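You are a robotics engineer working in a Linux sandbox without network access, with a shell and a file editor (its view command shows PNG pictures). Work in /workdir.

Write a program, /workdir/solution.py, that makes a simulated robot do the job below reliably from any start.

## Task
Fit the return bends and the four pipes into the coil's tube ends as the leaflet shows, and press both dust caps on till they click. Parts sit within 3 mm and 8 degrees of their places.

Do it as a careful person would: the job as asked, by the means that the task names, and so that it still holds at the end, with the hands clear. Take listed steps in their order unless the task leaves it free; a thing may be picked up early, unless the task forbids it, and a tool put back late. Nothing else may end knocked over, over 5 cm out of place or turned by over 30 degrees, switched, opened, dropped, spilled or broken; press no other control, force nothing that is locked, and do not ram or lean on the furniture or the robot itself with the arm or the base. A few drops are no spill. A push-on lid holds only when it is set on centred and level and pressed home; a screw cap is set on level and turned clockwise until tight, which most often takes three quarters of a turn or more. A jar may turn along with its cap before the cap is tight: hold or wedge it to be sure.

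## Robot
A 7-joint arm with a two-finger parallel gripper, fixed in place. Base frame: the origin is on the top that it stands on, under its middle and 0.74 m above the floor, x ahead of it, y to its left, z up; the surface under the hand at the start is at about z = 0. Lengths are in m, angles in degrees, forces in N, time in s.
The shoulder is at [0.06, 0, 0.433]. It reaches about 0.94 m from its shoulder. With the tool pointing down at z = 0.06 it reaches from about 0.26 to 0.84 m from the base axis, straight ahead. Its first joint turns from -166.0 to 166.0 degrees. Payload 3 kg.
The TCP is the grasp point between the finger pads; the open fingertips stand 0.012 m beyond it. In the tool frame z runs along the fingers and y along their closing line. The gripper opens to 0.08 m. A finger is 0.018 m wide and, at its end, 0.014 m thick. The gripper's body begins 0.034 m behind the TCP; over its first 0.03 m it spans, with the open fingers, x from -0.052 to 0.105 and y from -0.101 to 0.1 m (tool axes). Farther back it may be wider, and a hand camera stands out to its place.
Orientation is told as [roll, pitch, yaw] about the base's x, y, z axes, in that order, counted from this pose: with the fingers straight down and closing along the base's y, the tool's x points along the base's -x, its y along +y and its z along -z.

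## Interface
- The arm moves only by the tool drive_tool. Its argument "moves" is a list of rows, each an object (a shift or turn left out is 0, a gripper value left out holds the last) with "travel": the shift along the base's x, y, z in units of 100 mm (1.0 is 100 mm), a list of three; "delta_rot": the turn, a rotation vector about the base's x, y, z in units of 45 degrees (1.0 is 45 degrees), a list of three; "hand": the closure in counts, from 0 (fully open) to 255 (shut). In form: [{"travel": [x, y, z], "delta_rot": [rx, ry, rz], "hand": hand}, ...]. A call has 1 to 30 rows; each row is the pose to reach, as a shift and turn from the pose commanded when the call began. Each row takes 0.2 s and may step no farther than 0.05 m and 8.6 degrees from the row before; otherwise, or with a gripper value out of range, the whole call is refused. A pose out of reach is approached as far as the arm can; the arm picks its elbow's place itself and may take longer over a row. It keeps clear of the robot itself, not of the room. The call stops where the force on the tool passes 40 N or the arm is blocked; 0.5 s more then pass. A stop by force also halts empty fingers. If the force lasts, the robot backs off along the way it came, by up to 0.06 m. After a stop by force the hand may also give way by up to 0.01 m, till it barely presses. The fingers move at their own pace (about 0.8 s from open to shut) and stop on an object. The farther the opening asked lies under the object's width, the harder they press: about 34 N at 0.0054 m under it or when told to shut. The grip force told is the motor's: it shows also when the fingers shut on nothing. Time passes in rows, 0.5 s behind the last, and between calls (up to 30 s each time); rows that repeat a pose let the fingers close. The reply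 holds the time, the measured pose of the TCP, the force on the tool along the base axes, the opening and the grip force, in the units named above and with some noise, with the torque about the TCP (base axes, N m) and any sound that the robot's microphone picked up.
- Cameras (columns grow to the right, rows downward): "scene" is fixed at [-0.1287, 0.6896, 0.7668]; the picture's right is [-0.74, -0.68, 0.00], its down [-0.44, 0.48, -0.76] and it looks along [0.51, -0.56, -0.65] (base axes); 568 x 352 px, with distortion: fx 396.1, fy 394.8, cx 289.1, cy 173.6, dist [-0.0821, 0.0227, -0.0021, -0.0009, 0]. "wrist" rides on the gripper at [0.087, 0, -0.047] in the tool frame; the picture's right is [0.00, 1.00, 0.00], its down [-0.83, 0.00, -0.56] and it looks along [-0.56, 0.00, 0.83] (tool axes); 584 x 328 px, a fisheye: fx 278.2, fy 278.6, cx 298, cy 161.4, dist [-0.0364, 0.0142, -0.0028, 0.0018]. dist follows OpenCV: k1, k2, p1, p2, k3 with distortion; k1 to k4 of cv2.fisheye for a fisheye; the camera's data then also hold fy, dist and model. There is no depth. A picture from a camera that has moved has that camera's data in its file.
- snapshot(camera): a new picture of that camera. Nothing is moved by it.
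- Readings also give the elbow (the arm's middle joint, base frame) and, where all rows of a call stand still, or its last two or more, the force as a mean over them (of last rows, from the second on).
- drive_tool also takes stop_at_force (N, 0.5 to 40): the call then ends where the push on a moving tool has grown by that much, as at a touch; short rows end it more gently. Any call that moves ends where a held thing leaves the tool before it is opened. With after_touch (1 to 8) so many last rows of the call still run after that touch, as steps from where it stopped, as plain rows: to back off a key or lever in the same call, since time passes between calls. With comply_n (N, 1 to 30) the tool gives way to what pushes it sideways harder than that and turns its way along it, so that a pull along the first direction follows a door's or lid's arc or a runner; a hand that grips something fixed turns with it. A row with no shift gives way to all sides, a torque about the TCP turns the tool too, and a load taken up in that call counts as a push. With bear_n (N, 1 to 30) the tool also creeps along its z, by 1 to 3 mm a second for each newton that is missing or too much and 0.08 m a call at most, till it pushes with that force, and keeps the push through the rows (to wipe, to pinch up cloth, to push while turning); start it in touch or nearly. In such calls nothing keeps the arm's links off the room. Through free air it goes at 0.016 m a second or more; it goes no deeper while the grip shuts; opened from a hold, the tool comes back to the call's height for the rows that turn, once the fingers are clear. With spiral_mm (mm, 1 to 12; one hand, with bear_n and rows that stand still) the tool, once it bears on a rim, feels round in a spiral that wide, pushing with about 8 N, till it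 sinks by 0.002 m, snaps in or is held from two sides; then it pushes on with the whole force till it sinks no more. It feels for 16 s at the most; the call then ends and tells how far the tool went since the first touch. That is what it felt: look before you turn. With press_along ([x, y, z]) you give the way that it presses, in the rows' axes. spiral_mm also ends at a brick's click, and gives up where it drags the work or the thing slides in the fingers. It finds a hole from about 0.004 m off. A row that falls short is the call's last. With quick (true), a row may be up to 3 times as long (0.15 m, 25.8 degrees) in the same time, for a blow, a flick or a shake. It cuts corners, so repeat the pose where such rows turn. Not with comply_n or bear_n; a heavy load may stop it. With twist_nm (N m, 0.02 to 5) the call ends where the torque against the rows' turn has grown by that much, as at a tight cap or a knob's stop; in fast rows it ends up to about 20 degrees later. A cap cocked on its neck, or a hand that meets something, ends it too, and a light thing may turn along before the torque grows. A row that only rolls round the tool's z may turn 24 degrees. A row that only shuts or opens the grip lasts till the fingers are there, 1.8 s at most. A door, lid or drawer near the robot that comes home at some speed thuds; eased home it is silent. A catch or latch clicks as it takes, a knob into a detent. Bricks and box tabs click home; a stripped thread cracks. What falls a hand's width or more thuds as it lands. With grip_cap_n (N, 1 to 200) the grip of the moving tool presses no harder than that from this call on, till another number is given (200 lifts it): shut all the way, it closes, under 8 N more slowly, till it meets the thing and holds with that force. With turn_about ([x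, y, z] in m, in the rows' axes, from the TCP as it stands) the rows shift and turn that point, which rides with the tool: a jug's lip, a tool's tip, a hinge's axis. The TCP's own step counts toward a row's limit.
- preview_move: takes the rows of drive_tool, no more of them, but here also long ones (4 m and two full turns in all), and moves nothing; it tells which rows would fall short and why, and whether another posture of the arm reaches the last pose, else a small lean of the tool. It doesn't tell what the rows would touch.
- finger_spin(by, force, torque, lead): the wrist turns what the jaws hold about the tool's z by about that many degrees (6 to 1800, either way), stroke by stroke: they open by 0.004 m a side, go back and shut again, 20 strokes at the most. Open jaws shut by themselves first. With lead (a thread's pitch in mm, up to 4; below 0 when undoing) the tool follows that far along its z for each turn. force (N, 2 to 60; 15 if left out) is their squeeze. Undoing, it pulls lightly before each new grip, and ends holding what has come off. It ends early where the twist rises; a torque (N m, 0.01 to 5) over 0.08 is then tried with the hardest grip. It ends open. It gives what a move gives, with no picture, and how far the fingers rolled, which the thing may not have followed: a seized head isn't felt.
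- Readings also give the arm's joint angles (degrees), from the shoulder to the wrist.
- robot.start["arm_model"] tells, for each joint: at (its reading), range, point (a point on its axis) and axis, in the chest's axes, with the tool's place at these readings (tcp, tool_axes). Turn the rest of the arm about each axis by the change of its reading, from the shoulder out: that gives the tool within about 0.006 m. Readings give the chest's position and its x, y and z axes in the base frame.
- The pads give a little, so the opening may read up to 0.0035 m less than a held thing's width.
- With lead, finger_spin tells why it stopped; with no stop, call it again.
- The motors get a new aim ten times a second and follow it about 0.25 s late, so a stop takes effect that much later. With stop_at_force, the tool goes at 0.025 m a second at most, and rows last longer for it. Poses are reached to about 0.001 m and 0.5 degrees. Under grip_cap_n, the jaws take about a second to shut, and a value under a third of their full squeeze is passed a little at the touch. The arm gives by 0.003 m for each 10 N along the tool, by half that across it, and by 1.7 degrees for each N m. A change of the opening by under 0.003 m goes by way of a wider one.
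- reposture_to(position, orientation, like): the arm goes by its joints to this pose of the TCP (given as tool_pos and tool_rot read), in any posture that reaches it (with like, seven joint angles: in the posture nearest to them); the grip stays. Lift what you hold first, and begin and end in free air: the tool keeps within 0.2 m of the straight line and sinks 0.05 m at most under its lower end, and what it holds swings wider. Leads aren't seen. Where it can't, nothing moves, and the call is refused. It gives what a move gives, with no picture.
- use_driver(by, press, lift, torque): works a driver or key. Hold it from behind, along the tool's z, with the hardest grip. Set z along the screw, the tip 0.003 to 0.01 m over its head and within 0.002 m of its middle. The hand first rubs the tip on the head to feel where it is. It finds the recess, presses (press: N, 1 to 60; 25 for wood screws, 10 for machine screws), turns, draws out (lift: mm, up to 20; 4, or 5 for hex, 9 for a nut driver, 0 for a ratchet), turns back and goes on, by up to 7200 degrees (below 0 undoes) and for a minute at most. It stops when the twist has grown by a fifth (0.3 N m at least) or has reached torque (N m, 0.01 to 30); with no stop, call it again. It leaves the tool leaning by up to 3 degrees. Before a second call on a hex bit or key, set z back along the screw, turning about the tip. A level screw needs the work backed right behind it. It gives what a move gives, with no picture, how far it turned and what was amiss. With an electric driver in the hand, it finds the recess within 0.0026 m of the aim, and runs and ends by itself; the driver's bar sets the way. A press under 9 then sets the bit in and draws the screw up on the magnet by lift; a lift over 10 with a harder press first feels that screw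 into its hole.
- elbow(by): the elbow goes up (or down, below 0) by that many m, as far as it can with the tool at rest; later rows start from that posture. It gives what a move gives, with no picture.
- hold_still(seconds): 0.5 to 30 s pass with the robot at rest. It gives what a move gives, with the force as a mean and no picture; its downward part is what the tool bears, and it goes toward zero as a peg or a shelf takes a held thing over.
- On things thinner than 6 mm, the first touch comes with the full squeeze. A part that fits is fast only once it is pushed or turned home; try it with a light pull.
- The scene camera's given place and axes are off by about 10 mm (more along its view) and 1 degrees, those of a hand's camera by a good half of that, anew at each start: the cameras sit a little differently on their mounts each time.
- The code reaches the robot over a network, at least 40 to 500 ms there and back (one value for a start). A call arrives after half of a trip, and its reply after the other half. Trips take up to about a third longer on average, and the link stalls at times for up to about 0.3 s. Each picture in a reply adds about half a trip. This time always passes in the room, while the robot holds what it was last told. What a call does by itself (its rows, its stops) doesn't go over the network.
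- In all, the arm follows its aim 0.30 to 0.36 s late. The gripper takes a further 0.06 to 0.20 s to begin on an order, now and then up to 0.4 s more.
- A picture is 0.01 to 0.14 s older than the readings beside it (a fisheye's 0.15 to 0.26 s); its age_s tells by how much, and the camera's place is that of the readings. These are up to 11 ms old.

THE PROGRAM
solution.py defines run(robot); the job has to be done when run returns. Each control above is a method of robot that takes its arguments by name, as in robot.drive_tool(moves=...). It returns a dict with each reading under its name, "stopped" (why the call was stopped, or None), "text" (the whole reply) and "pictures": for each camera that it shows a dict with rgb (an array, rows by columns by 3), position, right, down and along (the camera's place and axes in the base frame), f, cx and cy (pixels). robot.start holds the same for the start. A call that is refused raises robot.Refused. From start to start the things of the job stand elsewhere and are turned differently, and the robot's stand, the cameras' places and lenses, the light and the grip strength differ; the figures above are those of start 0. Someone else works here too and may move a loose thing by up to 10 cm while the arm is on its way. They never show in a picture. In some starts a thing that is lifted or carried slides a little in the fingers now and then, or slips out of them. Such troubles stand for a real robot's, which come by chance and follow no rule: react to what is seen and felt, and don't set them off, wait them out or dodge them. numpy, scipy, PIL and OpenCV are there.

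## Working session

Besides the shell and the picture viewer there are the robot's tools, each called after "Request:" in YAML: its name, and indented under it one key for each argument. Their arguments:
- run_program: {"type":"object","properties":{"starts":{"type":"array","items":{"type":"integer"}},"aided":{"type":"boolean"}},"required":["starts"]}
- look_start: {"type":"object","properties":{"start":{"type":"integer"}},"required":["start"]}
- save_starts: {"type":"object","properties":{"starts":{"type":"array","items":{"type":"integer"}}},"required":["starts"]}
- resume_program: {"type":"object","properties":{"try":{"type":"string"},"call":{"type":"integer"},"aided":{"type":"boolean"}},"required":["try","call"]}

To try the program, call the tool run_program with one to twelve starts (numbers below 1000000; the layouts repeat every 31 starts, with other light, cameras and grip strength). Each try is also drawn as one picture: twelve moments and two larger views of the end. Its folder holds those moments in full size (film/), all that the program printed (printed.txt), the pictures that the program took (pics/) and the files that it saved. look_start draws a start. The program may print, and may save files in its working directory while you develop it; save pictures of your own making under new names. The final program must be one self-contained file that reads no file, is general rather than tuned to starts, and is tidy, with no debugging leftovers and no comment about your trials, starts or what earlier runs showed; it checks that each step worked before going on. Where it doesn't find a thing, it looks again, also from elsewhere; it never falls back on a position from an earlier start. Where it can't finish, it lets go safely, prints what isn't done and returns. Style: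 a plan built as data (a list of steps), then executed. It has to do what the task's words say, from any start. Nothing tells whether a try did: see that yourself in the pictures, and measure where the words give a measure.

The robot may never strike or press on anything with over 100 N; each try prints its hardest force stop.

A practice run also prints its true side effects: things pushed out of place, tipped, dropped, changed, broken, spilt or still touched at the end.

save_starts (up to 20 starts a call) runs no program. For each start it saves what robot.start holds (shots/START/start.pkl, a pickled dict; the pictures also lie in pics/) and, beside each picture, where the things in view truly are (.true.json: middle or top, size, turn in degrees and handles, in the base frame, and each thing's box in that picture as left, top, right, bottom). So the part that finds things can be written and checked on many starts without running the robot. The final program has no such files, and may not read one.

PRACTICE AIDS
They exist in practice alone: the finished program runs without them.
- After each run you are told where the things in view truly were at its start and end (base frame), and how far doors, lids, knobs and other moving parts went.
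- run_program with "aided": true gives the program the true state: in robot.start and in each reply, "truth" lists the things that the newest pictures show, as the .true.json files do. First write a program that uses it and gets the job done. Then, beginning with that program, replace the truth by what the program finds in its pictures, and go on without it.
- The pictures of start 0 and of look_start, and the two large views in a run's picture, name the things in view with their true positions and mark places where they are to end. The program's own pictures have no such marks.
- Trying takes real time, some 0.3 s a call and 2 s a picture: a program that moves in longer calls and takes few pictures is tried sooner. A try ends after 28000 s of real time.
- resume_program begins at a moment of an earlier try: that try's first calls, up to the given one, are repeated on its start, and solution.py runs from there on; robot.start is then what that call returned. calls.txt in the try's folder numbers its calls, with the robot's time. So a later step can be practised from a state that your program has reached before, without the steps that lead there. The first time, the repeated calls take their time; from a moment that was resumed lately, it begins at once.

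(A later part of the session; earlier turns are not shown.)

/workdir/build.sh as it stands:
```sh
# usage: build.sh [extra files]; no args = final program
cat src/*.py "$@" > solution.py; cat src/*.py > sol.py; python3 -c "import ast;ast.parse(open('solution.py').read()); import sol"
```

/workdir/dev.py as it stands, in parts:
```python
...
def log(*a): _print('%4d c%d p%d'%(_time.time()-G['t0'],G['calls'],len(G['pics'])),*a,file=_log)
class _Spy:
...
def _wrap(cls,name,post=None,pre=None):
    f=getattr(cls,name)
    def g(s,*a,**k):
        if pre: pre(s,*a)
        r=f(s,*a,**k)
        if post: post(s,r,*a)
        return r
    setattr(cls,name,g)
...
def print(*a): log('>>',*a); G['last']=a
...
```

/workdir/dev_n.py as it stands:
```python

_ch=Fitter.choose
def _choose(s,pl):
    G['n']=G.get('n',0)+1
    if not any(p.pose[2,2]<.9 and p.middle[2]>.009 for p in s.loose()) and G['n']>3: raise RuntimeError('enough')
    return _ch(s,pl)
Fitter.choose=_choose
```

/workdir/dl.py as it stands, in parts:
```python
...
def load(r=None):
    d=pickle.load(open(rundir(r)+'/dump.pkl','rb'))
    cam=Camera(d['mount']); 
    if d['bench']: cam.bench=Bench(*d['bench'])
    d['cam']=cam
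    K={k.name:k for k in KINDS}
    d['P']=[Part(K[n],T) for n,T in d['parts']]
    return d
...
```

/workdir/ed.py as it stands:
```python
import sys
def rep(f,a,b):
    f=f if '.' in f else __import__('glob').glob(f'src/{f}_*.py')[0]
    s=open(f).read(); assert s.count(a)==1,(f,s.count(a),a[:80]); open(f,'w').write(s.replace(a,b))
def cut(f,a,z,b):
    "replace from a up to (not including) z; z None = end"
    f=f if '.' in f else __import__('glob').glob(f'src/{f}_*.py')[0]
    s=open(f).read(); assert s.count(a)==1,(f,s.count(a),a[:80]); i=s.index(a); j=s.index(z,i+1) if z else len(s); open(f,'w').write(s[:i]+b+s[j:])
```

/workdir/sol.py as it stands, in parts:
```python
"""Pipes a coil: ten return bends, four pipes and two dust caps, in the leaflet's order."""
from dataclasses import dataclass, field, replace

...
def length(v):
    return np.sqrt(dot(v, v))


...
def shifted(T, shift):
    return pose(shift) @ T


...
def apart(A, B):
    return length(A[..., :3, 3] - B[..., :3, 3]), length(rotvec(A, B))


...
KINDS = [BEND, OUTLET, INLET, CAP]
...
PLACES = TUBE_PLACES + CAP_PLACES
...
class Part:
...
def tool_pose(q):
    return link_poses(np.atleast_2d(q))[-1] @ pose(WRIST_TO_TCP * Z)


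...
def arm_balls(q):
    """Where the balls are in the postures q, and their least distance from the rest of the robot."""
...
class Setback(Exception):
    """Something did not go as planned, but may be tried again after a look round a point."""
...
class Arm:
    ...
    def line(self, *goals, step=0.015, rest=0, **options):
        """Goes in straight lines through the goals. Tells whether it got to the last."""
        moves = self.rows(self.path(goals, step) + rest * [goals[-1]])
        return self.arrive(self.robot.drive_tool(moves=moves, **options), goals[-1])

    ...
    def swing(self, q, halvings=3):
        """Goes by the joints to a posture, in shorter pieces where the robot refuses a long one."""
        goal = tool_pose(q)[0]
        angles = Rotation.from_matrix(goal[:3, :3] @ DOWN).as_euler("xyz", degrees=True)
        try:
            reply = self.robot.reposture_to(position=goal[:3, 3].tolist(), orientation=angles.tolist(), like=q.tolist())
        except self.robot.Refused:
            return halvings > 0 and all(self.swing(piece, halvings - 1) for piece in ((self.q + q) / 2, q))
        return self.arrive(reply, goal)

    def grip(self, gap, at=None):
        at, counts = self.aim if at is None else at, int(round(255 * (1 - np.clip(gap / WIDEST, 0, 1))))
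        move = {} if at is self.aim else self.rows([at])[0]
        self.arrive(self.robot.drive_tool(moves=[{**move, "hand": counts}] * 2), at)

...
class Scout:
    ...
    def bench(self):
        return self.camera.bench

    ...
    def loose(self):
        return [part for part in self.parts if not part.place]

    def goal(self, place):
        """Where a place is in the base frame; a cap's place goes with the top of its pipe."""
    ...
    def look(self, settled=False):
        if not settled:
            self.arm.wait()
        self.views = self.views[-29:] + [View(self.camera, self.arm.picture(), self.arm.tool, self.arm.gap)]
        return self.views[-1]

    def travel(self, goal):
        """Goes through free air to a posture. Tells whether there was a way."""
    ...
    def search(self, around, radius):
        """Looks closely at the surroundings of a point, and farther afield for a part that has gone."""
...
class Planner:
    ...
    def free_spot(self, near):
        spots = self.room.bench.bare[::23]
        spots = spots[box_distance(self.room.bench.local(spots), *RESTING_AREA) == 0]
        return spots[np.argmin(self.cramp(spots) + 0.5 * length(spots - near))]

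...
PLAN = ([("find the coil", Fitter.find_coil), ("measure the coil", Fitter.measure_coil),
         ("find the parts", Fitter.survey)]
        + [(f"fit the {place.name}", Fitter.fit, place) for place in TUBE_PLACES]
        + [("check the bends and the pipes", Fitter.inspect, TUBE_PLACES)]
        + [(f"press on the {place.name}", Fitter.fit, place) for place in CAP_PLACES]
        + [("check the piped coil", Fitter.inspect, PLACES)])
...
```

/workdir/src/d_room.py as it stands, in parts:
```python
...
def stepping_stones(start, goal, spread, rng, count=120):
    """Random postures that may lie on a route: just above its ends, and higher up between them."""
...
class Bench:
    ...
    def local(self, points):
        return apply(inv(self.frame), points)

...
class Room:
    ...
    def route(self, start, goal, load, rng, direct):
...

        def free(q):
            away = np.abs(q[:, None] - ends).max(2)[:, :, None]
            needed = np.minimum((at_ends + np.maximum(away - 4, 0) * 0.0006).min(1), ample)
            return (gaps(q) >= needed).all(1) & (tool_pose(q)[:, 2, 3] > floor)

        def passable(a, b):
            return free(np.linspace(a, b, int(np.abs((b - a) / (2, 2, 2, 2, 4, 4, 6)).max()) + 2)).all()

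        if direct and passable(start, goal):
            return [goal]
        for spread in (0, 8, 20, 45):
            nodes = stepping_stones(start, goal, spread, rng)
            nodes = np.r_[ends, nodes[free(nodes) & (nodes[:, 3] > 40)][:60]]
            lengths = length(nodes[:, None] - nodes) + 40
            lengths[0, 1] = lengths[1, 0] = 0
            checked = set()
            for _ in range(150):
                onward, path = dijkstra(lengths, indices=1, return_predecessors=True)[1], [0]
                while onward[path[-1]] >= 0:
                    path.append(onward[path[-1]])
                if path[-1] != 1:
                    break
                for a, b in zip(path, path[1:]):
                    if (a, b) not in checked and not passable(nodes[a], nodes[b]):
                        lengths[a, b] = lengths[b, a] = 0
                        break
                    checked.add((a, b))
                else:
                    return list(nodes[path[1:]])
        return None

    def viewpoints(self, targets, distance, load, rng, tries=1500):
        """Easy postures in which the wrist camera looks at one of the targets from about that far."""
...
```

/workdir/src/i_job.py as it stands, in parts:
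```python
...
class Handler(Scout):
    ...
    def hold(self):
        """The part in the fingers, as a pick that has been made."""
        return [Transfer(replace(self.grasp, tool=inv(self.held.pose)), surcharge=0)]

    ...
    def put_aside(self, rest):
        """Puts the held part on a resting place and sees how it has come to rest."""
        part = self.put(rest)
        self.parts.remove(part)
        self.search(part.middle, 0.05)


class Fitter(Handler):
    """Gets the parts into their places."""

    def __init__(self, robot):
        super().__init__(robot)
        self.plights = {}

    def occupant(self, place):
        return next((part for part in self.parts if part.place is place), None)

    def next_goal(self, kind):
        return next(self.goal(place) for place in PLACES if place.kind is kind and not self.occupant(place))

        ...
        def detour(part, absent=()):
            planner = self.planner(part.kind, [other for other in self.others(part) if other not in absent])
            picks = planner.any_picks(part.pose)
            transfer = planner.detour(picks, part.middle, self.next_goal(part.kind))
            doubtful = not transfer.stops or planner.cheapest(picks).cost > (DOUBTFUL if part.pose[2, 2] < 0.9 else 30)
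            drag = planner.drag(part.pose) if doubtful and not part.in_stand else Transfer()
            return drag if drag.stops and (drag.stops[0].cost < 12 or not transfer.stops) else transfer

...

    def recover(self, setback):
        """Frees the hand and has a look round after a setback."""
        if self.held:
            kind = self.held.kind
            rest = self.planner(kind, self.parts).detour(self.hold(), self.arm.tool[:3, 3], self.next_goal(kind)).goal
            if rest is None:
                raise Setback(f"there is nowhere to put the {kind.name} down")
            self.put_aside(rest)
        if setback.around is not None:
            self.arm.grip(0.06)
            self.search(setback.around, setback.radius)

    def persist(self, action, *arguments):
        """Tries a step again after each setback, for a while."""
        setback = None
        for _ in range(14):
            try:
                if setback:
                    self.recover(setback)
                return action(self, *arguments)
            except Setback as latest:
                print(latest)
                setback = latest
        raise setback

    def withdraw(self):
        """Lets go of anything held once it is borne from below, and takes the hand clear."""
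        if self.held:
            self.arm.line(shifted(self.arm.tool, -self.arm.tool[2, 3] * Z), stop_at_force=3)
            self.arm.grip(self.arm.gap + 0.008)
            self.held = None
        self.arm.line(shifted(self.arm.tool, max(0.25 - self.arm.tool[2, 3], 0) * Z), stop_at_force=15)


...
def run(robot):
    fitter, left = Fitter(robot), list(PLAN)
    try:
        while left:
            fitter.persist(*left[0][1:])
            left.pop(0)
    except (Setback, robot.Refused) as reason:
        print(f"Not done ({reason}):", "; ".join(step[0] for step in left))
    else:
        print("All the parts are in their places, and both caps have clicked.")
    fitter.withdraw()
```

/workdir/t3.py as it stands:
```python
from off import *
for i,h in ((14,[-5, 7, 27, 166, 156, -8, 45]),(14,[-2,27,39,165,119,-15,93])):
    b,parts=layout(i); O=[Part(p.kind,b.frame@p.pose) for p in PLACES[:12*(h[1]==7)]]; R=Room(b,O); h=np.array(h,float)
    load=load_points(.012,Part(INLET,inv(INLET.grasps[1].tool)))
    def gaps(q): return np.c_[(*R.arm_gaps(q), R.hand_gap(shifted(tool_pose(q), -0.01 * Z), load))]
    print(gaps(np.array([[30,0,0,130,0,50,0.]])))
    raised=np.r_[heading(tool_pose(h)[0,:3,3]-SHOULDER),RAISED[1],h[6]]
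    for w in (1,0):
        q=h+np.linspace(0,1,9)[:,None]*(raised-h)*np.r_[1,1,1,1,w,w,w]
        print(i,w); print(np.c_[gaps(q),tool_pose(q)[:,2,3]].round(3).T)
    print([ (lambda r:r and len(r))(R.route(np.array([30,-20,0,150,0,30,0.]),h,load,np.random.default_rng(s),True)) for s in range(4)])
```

Request:
resume_program:
  try: "025_start39"
  call: 264

```text
start 39: the program ran to its end; ended at 1762 s after 518 calls; force stops 0; side effects: none; picture: runs/026_start39/film.png
truly, at the start (base frame, m): outlet pipe middle [0.4, 0.43, 0.039], turned -90.0 degrees; thin inlet pipe middle [0.35, -0.33, 0.044], turned -90.0 degrees; outlet pipe middle [0.4, -0.33, 0.039], turned -90.0 degrees; return bend middle [0.398, -0.401, 0.022], turned -75.0 degrees; return bend middle [0.433, 0.221, 0.022], turned 133.0 degrees; return bend middle [0.218, -0.184, 0.006], turned 115.0 degrees; return bend middle [0.116, -0.339, 0.022], turned 124.0 degrees; return bend middle [0.408, 0.163, 0.022], turned 28.0 degrees; return bend middle [0.455, -0.098, 0.022], turned 92.0 degrees; return bend middle [0.141, 0.347, 0.022], turned 141.0 degrees; return bend middle [0.457, -0.377, 0.022], turned -120.0 degrees; dust cap middle [0.449, 0.427, 0.008], turned -107.0 degrees; dust cap middle [0.337, -0.441, 0.008], turned -57.0 degrees; leaflet middle [0.603, -0.176, 0.133], turned -89.0 degrees
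truly, at the end (base frame, m): thin inlet pipe middle [0.35, 0.43, 0.044], turned -90.0 degrees; outlet pipe middle [0.4, 0.43, 0.039], turned -90.0 degrees; thin inlet pipe middle [0.35, -0.33, 0.044], turned -90.0 degrees; outlet pipe middle [0.4, -0.33, 0.039], turned -90.0 degrees; return bend middle [0.314, -0.085, 0.084], turned -90.0 degrees; return bend middle [0.3, 0.034, 0.084], turned -30.0 degrees; return bend middle [0.314, 0.169, 0.084], turned 90.0 degrees; return bend middle [0.286, 0.121, 0.084], turned 90.0 degrees; return bend middle [0.3, 0.225, 0.084], turned -30.0 degrees; return bend middle [0.3, 0.066, 0.084], turned 150.0 degrees; return bend middle [0.314, -0.021, 0.084], turned -90.0 degrees; return bend middle [0.286, -0.069, 0.084], turned 90.0 degrees; return bend middle [0.286, -0.005, 0.084], turned 90.0 degrees; return bend middle [0.314, 0.106, 0.084], turned 90.0 degrees; dust cap middle [0.337, -0.441, 0.008], turned -57.0 degrees; circuit chart middle [0.596, 0.324, 0.133], turned -90.0 degrees
CRASH RuntimeError: enough
(Setback('a return bend had to be moved first'),)
```

```bash
cd /workdir; V=1 W=160 python3 brief.py 26_39 | cut -c1-160
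```

```text
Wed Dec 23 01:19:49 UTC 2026
## 39 L8 spirals 0 1183 c517 p89 end cpu 202
c48 p15 >> the coil's tube ends do not match the pictures
c87 p27 >> the coil's tube ends do not match the pictures
c162 p50 == across 2 [.018 .04 .062] t90 cost 25.0 1.0 DETOUR DRAG [.087 .04 .075]
c184 p54 >> a bend had to be drawn into the open
c193 p57 == across 2 [.021 .04 .062] t89 cost 25.0 1.0 DETOUR DRAG [.088 .045 .075]
c217 p61 >> a bend had to be drawn into the open
c217 p61 == across 2 [-.184 -.389 .023] t0 cost 1.2 .4 .2 w44 [0 3 30] tilt30
c238 p62   row 3: TOUCH[-.1 .3 .2]
c321 p69 == back 4 [.134 .171 .023] t0 cost 1.3 .3 .1 w12 [-1 0 40] tilt15
c340 p70   row 3: TOUCH[-.5 -.9 .4]
c345 p71 == front 1 [.155 -.149 .023] t0 cost .7 .2 1.6 w44 [0 1 30] tilt10
c363 p72   row 3: TOUCH[.2 .6 .1]
c368 p73 == front 2 [-.162 .428 .023] t0 cost 2.3 .3 4.9 w12 [15 0 36] tilt0
c381 p74 !REFUSED reposture_to it found no way there; nothing moved [10 -3 19 151 112 -8 -9] [89.6 31.9 -4.9 136.3 12.2 11.9 83.4]
c395 p75 == front 3 [-.083 -.234 .006] t90 cost 16.5 1.0 .3 w52 [8 10 22] tilt83 DETOUR [-.09 -.49 .01] t90
c417 p76   row 4: TOUCH[-.2 -.2 1.6]
c431 p79 >> a bend had to be moved first
c431 p79 == front 3 [-.102 -.509 .006] t90 cost 8.7 .5 .3 w44 [0 10 22] tilt50 DETOUR [0 .17 .07] t0
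c462 p83 >> a bend had to be moved first
c484 p85 == front 4 [.068 .038 .009] t105 cost 7.9 .8 2.6 w44 [0 10 23] tilt80 DETOUR [0 .17 .07] t0
c504 p86 press True -5.4
c517 p89 >> a bend had to be moved first
c517 p89 !CRASH 1942 in run 1884 in run 1857 in persist 1815 in fit 1952 in _choose RuntimeError: enough
```

```bash
cd /workdir; cat > e1.py <<'E'
from ed import *
cut('d','''        def free(q):''','''            lengths = length(''','''        def free(q, leeway):
            """Whether the gaps are ample; within some degrees of the ends they may be as tight as they are there."""
            away = np.abs(q[:, None] - ends).max(2)[:, :, None]
            needed = np.minimum(at_ends, ample * (1 - leeway / 40)) + np.maximum(away - leeway, 0) * 0.0006
            return (gaps(q) >= np.minimum(needed.min(1), ample)).all(1) & (tool_pose(q)[:, 2, 3] > floor)

        def passable(a, b, leeway):
            return free(np.linspace(a, b, int(np.abs((b - a) / (2, 2, 2, 2, 4, 4, 6)).max()) + 2), leeway).all()

        if direct and passable(start, goal, 2):
            return [goal]
        for spread, leeway in ((0, 2), (8, 10), (20, 25), (45, 25)):
            nodes = stepping_stones(start, goal, spread, rng)
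            nodes = np.r_[ends, nodes[free(nodes, leeway) & (nodes[:, 3] > 40)][:60]]
''')
rep('d','passable(nodes[a], nodes[b])','passable(nodes[a], nodes[b], leeway)')
rep('d','range(150)','range(250)')
E
python3 e1.py; sh build.sh dev.py dev_n.py; time python3 t3.py | grep -v '^ \[\|^\[\['
```

```text
14 1
14 0
[2, 2, 2, 2]
14 1
14 0
[2, 3, 2, 3]
real	0m10.905s
user	0m10.954s
sys	0m0.101s
```

```bash
cd /workdir; sed -i 's/passable(start, goal, 2)/passable(start, goal, 4)/; s/((0, 2), (8, 10)/((0, 4), (8, 10)/' src/d_room.py; cat > mkres.py <<'E'
# mkres.py RUN npic -> dev_r.py : start a resumed run with the state known at that picture
from dl import *
d=load(sys.argv[1]); P=[s for s in d['stock'] if s[0]<=int(sys.argv[2])][-1][3]
open('dev_r.py','w').write('''
def _state(s):
    s.arm.line(shifted(s.arm.tool,.03*Z)); s.camera.mount=np.array(%r); s.camera.bench=Bench(np.array(%r))
    K={k.name:k for k in KINDS}; PL={p.name:p for p in PLACES}
    s.parts=[Part(K[a],np.array(T),PL.get(p)) for a,T,p in %r]; s.look()
PLAN[:2]=[('state',_state)]
'''%(d['mount'].tolist(),d['bench'][0].tolist(),[(a,T.tolist(),p) for a,T,p in P]))
E
python3 mkres.py 25_43 80; sh build.sh dev_r.py dev.py dev_n.py
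```

```text
(no output)
```

Request:
resume_program:
  try: "025_start43"
  call: 577

```text
start 43: the program ran to its end; ended at 1308 s after 144 calls; force stops 0; side effects: none; picture: runs/027_start43/film.png
truly, at the start (base frame, m): thin inlet pipe middle [0.35, 0.68, 0.044], turned -90.0 degrees; outlet pipe middle [0.4, 0.68, 0.039], turned -90.0 degrees; thin inlet pipe middle [0.35, -0.08, 0.044], turned -90.0 degrees; outlet pipe middle [0.4, -0.08, 0.039], turned -90.0 degrees; return bend middle [0.219, 0.574, 0.006], turned -157.0 degrees; return bend middle [0.47, 0.068, 0.022], turned -55.0 degrees; return bend middle [0.188, 0.292, 0.022], turned -109.0 degrees; return bend middle [0.429, 0.164, 0.022], turned 75.0 degrees; return bend middle [0.382, 0.47, 0.022], turned -99.0 degrees; return bend middle [0.393, 0.336, 0.022], turned 96.0 degrees; return bend middle [0.378, 0.77, 0.022], turned 41.0 degrees; return bend middle [0.386, 0.111, 0.022], turned -103.0 degrees; return bend middle [0.375, 0.402, 0.006], turned -90.0 degrees; return bend middle [0.248, 0.073, 0.027], turned -123.0 degrees; dust cap middle [0.161, 0.664, 0.008], turned 106.0 degrees; dust cap middle [0.447, -0.18, 0.008], turned -58.0 degrees
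truly, at the end (base frame, m): thin inlet pipe middle [0.35, 0.68, 0.044], turned -90.0 degrees; outlet pipe middle [0.4, 0.68, 0.039], turned -90.0 degrees; return bend middle [0.286, 0.435, 0.084], turned 90.0 degrees; return bend middle [0.286, 0.181, 0.084], turned 90.0 degrees; return bend middle [0.3, 0.284, 0.084], turned 150.0 degrees; return bend middle [0.3, 0.316, 0.084], turned -30.0 degrees; return bend middle [0.314, 0.419, 0.084], turned -90.0 degrees; return bend middle [0.286, 0.244, 0.084], turned 90.0 degrees; return bend middle [0.314, 0.165, 0.084], turned -90.0 degrees; return bend middle [0.286, 0.371, 0.084], turned 90.0 degrees; return bend middle [0.314, 0.356, 0.084], turned 90.0 degrees; return bend middle [0.397, 0.235, 0.006], turned 29.0 degrees; dust cap middle [0.161, 0.664, 0.008], turned 106.0 degrees; circuit chart middle [0.573, 0.539, 0.133], turned -99.0 degrees
CRASH RuntimeError: enough
(Setback('the return bend does not go down all the way'),)
```

```bash
cd /workdir; V=1 W=160 python3 brief.py 27_43 | cut -c1-160
```

```text
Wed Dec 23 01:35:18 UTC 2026
## 43 L12 spirals 0  797 c144 p22 end cpu 21
c28 p9 == front 4 [.112 .18 .006] t90 cost 13.8 2.3 .4 w44 [0 10 13] tilt105 DETOUR [-.19 .16 .01] t90
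c50 p10   row 4: TOUCH[-.3 -.3 1.6]
c54 p10 !posture [87 27 3 150 16 -13 17] [85.1 27.7 7.1 148.8 26.6 -13.8 7.6]
c62 p13 >> a bend had to be moved first
c62 p13 == front 4 [-.166 .164 .006] t90 cost 3.1 1.0 5.1 w44 [0 10 23] tilt80
c82 p14   row 8: TOUCH[-1.2 -.7 -.1]
c82 p14 press False 10.3
c83 p14 >> the bend does not go down all the way
c117 p20 == front 4 [-.186 .16 .006] t90 cost 3.3 .7 7.2 w44 [0 10 25] tilt65
c144 p22 !CRASH 1949 in run 1885 in run 1858 in persist 1816 in fit 1959 in _choose RuntimeError: enough
```

```bash
cd /workdir; cut -c1-200 runs/027_start43/log.txt | tail -8; cat brief.py; python3 - <<'E'
from dl import *
d=load('27_43'); b=d['cam'].bench
for s in d['stock']: print(s[0],[(a[:6],b.local(T[:3,3]).round(3).tolist()) for a,T,p in s[3] if not p and 'bend' in a])
E
```

```text
 711 c62 p13 >> a return bend had to be moved first
 712 c62 p13 == front-row bend 4  [-0.166  0.164  0.006] t90 cost 3.1 1.0 5.1 w44 [ 0. 10. 23.] tilt80 
 731 c82 p14   . drive_tool stopped in row 8: TOUCH; the commanded pose now lies on the row's line, as far along as the tool got []  [-1.2, -0.7, -0.1] 
 731 c82 p14   press False 10.3
 733 c83 p14 >> the return bend does not go down all the way
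 772 c117 p20 == front-row bend 4  [-0.186  0.16   0.006] t90 cost 3.3 0.7 7.2 w44 [ 0. 10. 25.] tilt65 
 797 c144 p22 !CRASH  1949, in run  1885, in run  1858, in persist  1816, in fit  1959, in _choose RuntimeError: enough
 797 c144 p22 end cpu 21
# condensed log: hides unremarkable lines.  brief.py [NNN[_start]]
import sys,re,glob,os,numpy as np
n=sys.argv[1] if len(sys.argv)>1 else sorted(os.listdir('runs'))[-1].split('_')[0]
os.system('date'); a,_,b=n.partition('_')
for d in sorted(glob.glob('runs/%03d_start%s'%(int(a),b or '*'))):
    if not os.path.exists(d+'/log.txt'): print('##',d,'no log'); continue
    L=open(d+'/log.txt').read().splitlines(); s=int(d.split('start')[1])
    print('##',s,'L%d'%(s%31),'spirals',sum('it sank' in l for l in L),L[-1] if L else ''); head=None
    for l in L[:-1] if 'end cpu' in L[-1] else L:
        l=re.sub(r'\s+',' ',l).replace(',','').replace('[ ','[').replace(' ]',']').replace('. ',' ').replace('.]',']').replace('[]','').replace('stopped in ','').replace('drive_tool','').replace('-row bend','').replace('bend across the rows','across').replace('return ','').strip(); l=re.sub(r'; the commanded pose[^\[]*','',l)
        l=re.sub(r'\b0\.','.',l.split(' ',1)[-1])[:int(os.environ.get('W',200))]
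        if '==' in l and 'DETOUR' not in l: head=l; continue
        m=re.search(r'ERR \[(.*?)\] yaw (\S+) tilt (\d+)/(\d+)',l)
        fine=not m or (np.linalg.norm([float(x) for x in m[1].split()])<2.5 and abs(int(m[3])-int(m[4]))<5)
        if not os.environ.get('V'):
            if fine and ' hand m' in l and (m or 'MOVED' not in l): continue
            if ' snap ' in l or '!posture' in l or 'TOUCH' in l or 'it sank' in l or 'moved first' in l or 'All the parts' in l: continue
        if head and 'DETOUR' not in l: print(head)
        head=None; print(l)
9 [('return', [0.089, 0.18, 0.006])]
13 [('return', [-0.189, 0.164, 0.006])]
17 [('return', [-0.163, 0.16, 0.006])]
20 [('return', [-0.163, 0.16, 0.006])]
```

View /workdir/runs/027_start43/film.png

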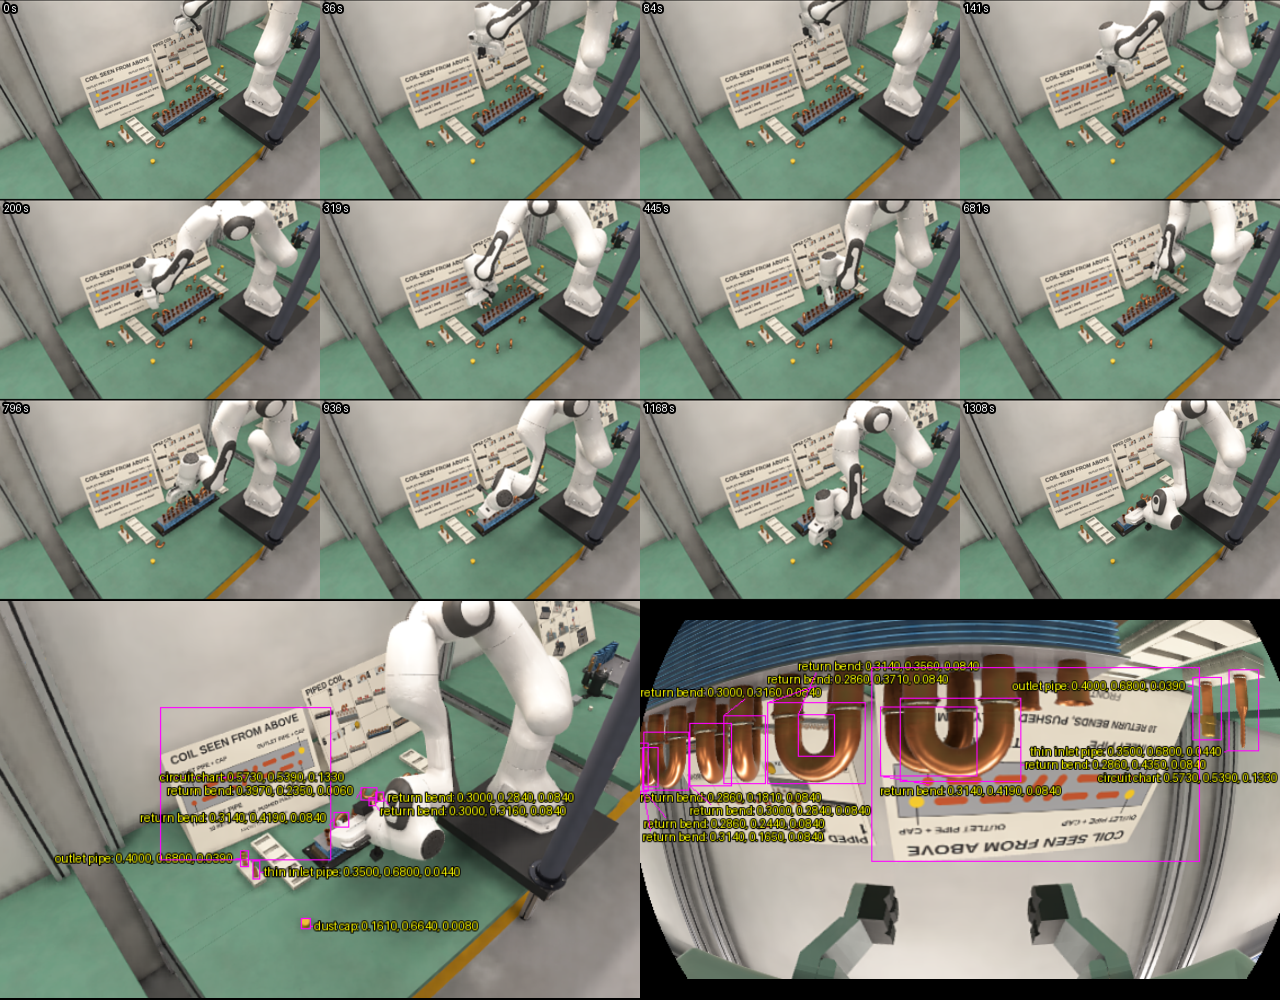

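```bash
cd /workdir; V=1 W=150 python3 brief.py 25_45 | grep -v 'REFUSED\|!route' | sed -n 3,42p
```

```text
c71 p20 == across 1 [-.071 .075 .026] t11 cost 2.2 3.3 .1 w12 [-1 0 40] tilt15 DETOUR [-.21 .27 0] t0
c96 p21 !posture [53 35 37 150 14 -11 -44] [54.0 34.5 32.2 149.7 -4.3 -11.3 -29.3]
c104 p24 >> a bend had to be moved first
c114 p27 == across 1 [-.049 -.125 .03] t6 cost 12.7 5.1 .2 w40 [0 2 43] tilt14 DETOUR [.12 -.52 0] t0
c117 p27 !posture [-17 21 61 168 107 8 108] [-23.5 29.3 64.6 164.7 116.9 -.4 93.5]
c130 p27 >> the arm found no way
c141 p30 == across 1 [-.049 -.124 .03] t6 cost 12.2 5.2 .4 w40 [0 3 43] tilt14 DETOUR [.12 -.52 0] t0
c157 p30 >> the arm found no way
c169 p33 == across 1 [-.049 -.124 .029] t7 cost 13.0 5.1 .3 w40 [0 4 43] tilt14 DETOUR [.12 -.52 0] t0
c181 p33 >> the arm found no way
c191 p36 == across 1 [-.05 -.124 .029] t6 cost 12.9 5.6 .3 w40 [0 1 43] tilt11 DETOUR [.12 -.52 0] t0
c199 p36 !posture [6 19 35 166 109 -3 101] [3.5 20.9 36.3 164.1 116.0 -4.7 92.4]
c208 p36 >> the arm found no way
c219 p39 == across 1 [-.05 -.125 .03] t6 cost 12.4 5.0 .3 w40 [0 4 43] tilt14 DETOUR [.12 -.52 0] t0
c235 p39 >> the arm found no way
c246 p42 == across 1 [-.049 -.125 .03] t1 cost 11.7 5.3 .3 w40 [0 1 42] tilt13 DETOUR [.12 -.52 0] t0
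c262 p42 >> the arm found no way
c274 p45 == across 1 [-.049 -.125 .03] t3 cost 12.4 5.0 .2 w40 [0 2 43] tilt14 DETOUR [.12 -.52 0] t0
c277 p45 !posture [7 -18 29 134 103 -11 115] [6.8 -16.6 28.4 130.0 118.7 -11.6 98.2]
c282 p45 !posture [-23 22 55 168 101 -18 108] [-12.3 18.6 45.7 166.5 109.6 -14.0 100.1]
c291 p45 >> the arm found no way
c301 p48 == across 1 [-.049 -.125 .03] t3 cost 11.9 6.0 .3 w40 [0 3 43] tilt14 DETOUR [.12 -.52 0] t0
c304 p48  preview_move ["row 3 4 5 6 7 8 9 (row 3: the arm would meet the robot's body; short by .013 m and .0 degrees; another posture of the arm rea
c304 p48 >> the arm would fall short of the bend
c313 p51 == across 1 [-.05 -.124 .03] t5 cost 12.2 9.1 .4 w40 [0 4 44] tilt14 DETOUR [.12 -.52 0] t0
c318 p51 !posture [-15 16 49 170 103 -16 110] [-2.4 14.5 37.2 167.6 112.7 -13.5 100.0]
c322 p51 !posture [-3 16 45 170 111 -13 115] [3.4 15.2 37.3 167.9 118.6 -12.0 106.2]
c328 p51 >> the arm found no way
c338 p54 == across 1 [-.049 -.124 .03] t6 cost 11.3 9.9 .2 w40 [0 1 41] tilt14 DETOUR [.12 -.52 0] t0
c340 p54 !posture [24 -9 39 170 108 -8 107] [20.3 -8.4 40.5 167.5 117.7 -8.0 95.6]
c341 p54 !posture [-2 32 46 166 109 -17 108] [5.1 29.8 37.5 162.5 122.8 -14.4 92.8]
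c376 p58 >> a bend had to be moved first
c376 p58 == across 1 [.117 -.517 .023] t0 cost .4 .2 .3 w44 [0 1 26] tilt20
c397 p59   row 6: TOUCH[.0 .6 1.0]
c397 p59 press False 12.3
c398 p59 >> the bend does not go down all the way
c435 p65 == across 1 [-.121 .458 .023] t0 cost .7 .3 .6 w44 [-0 -1 26] tilt20
c458 p66   row 7: TOUCH[-.6 .0 .7]
c459 p66 press False 8.3
c460 p66 >> the bend does not go down all the way
```

```bash
cd /workdir; cat > t3.py <<'E'
from dl import *
import re
for f in sorted(glob.glob('runs/02[45]*/log.txt')+glob.glob('runs/019*/log.txt')):
    n=0
    for l in open(f):
        if 'REFUSED' not in l: continue
        m=re.findall(r'\[([^\]]*)\]',l); g,a=[np.array(x.split(),float) for x in m[-2:]]
        A,G=tool_pose(np.array([a,g])); d=apart(A,G)
        if np.abs(g-a).max()<25 and n<7:
            n+=1; print(f[5:16],l.split()[1],a.round().astype(int),g.astype(int),'%.3f %.0f'%d,G[:3,3].round(2),'own %.3f'%arm_balls(g[None])[1][0])
E
python3 t3.py
```

```text
025_start45 c117 [-24  29  65 165 117   0  94] [-10  31  49 168 107 -16 106] 0.111 24 [0.18 0.07 0.11] own 0.039
025_start45 c118 [-16  30  56 165 116  -8  95] [-10  31  49 168 107 -16 106] 0.055 12 [0.18 0.07 0.11] own 0.039
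025_start45 c119 [ -1  19  51 169 110 -19  89] [-10  31  49 168 107 -16 106] 0.056 27 [0.18 0.07 0.11] own 0.039
025_start45 c120 [ -2  24  47 167 112 -16  94] [-10  31  49 168 107 -16 106] 0.028 13 [0.18 0.07 0.11] own 0.039
025_start45 c121 [ -3  27  45 166 114 -15  96] [-10  31  49 168 107 -16 106] 0.015 6 [0.18 0.07 0.11] own 0.039
025_start45 c122 [ -4  28  44 166 115 -14  96] [-10  31  49 168 107 -16 106] 0.008 3 [0.18 0.07 0.11] own 0.039
025_start45 c123 [ -2  15  58 169  99 -13  92] [-10  31  49 168 107 -16 106] 0.098 42 [0.18 0.07 0.11] own 0.039
025_start61 c119 [  6   8  -9 167 -13  54  10] [ 15   6 -16 169 -15  58 -11] 0.020 24 [ 0.18 -0.04  0.17] own 0.051
025_start61 c120 [  6   7  -9 168 -15  56   0] [ 15   6 -16 169 -15  58 -11] 0.010 13 [ 0.18 -0.04  0.17] own 0.051
025_start61 c121 [  4   5  -9 162 -13  59  -8] [ 15   6 -16 169 -15  58 -11] 0.068 11 [ 0.18 -0.04  0.17] own 0.051
025_start61 c122 [  5   6  -8 165 -14  59  -9] [ 15   6 -16 169 -15  58 -11] 0.033 6 [ 0.18 -0.04  0.17] own 0.051
025_start61 c123 [  5   6  -8 167 -15  59  -9] [ 15   6 -16 169 -15  58 -11] 0.016 3 [ 0.18 -0.04  0.17] own 0.051
025_start61 c124 [  5   6  -8 168 -16  59 -10] [ 15   6 -16 169 -15  58 -11] 0.008 2 [ 0.18 -0.04  0.17] own 0.051
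025_start61 c125 [  4   4  -9 160 -13  60 -10] [ 15   6 -16 169 -15  58 -11] 0.088 12 [ 0.18 -0.04  0.17] own 0.051
```

```bash
cd /workdir; cat > e1.py <<'E'
from ed import *
rep('f','''        except self.robot.Refused:
            return halvings''','''        except self.robot.Refused:
            if np.less(apart(self.tool, goal), (0.03, 15)).all() and np.abs(q - self.q).max() < 25:
                return self.line(goal, stop_at_force=10)
            return halvings''')
rep('f','''in shorter pieces where the robot refuses a long one.''','''in shorter pieces where the robot refuses that.''')
rep('i','range(14)','range(20)')
cut('i','    def recover(','    def persist(','''    def free_hand(self):
        if self.held:
            kind = self.held.kind
            rest = self.planner(kind, self.parts).detour(self.hold(), self.arm.tool[:3, 3], self.next_goal(kind)).goal
            if rest is None:
                self.let_go()
                raise Setback(f"the {kind.name} could not be taken to a resting place", self.arm.tool[:3, 3])
            self.put_aside(rest)

    def recover(self, setback):
        """Frees the hand and has a look round after a setback."""
        self.free_hand()
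        if setback.around is not None:
            self.arm.grip(0.06)
            self.search(setback.around, setback.radius)

''')
cut('i','    def withdraw(','PLAN = ','\n')
rep('i','''        raise setback


PLAN''','''        raise setback


PLAN''')
rep('i','''

class Fitter(Handler):''','''
    def let_go(self):
        """Lets go of anything held once it is borne from below, and takes the hand clear."""
        arm = self.arm
        if self.held:
            planner = self.planner(self.held.kind, self.parts)
            q = planner.room.viewpoints([planner.free_spot(arm.tool[:3, 3])], 0.2, self.load(), self.rng)
            if len(q):
                self.travel(q[np.argmin(tool_pose(q)[:, 2, 2])])
            arm.line(shifted(arm.tool, -arm.tool[2, 3] * Z), step=0.005, stop_at_force=3)
            arm.grip(arm.gap + 0.008)
            self.held = None
        arm.line(shifted(arm.tool, max(0.25 - arm.tool[2, 3], 0) * Z), stop_at_force=15)


class Fitter(Handler):''')
rep('i','''    fitter.withdraw()''','''    with suppress(Setback):
        fitter.let_go()''')
rep('a','''from dataclasses import''','''from contextlib import suppress
from dataclasses import''')
E
python3 e1.py; tail -32 src/i_job.py; cat > dev_d.py <<'E'

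DOUBTFUL=0
def _dragged(s,r,p,t):
    global DOUBTFUL
    q=min(s.loose(),key=lambda q:length(q.middle-p.middle)); log('!dragged',s.bench.local(p.middle).round(3),s.bench.local(q.middle).round(3),'asked',(s.bench.local(t.goal[:3,3])-s.bench.local(t.stops[0].tool[:3,3])).round(3))
    G['drags']=G.get('drags',0)+1
    if G['drags']>=2: DOUBTFUL=13.
_wrap(Handler,'drag',_dragged)
E
sh build.sh dev.py dev_d.py
```

```text
        setback = None
        for _ in range(20):
            try:
                if setback:
                    self.recover(setback)
                return action(self, *arguments)
            except Setback as latest:
                print(latest)
                setback = latest
        raise setback


PLAN = ([("find the coil", Fitter.find_coil), ("measure the coil", Fitter.measure_coil),
         ("find the parts", Fitter.survey)]
        + [(f"fit the {place.name}", Fitter.fit, place) for place in TUBE_PLACES]
        + [("check the bends and the pipes", Fitter.inspect, TUBE_PLACES)]
        + [(f"press on the {place.name}", Fitter.fit, place) for place in CAP_PLACES]
        + [("check the piped coil", Fitter.inspect, PLACES)])


def run(robot):
    fitter, left = Fitter(robot), list(PLAN)
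    try:
        while left:
            fitter.persist(*left[0][1:])
            left.pop(0)
    except (Setback, robot.Refused) as reason:
        print(f"Not done ({reason}):", "; ".join(step[0] for step in left))
    else:
        print("All the parts are in their places, and both caps have clicked.")
    with suppress(Setback):
        fitter.let_go()
```

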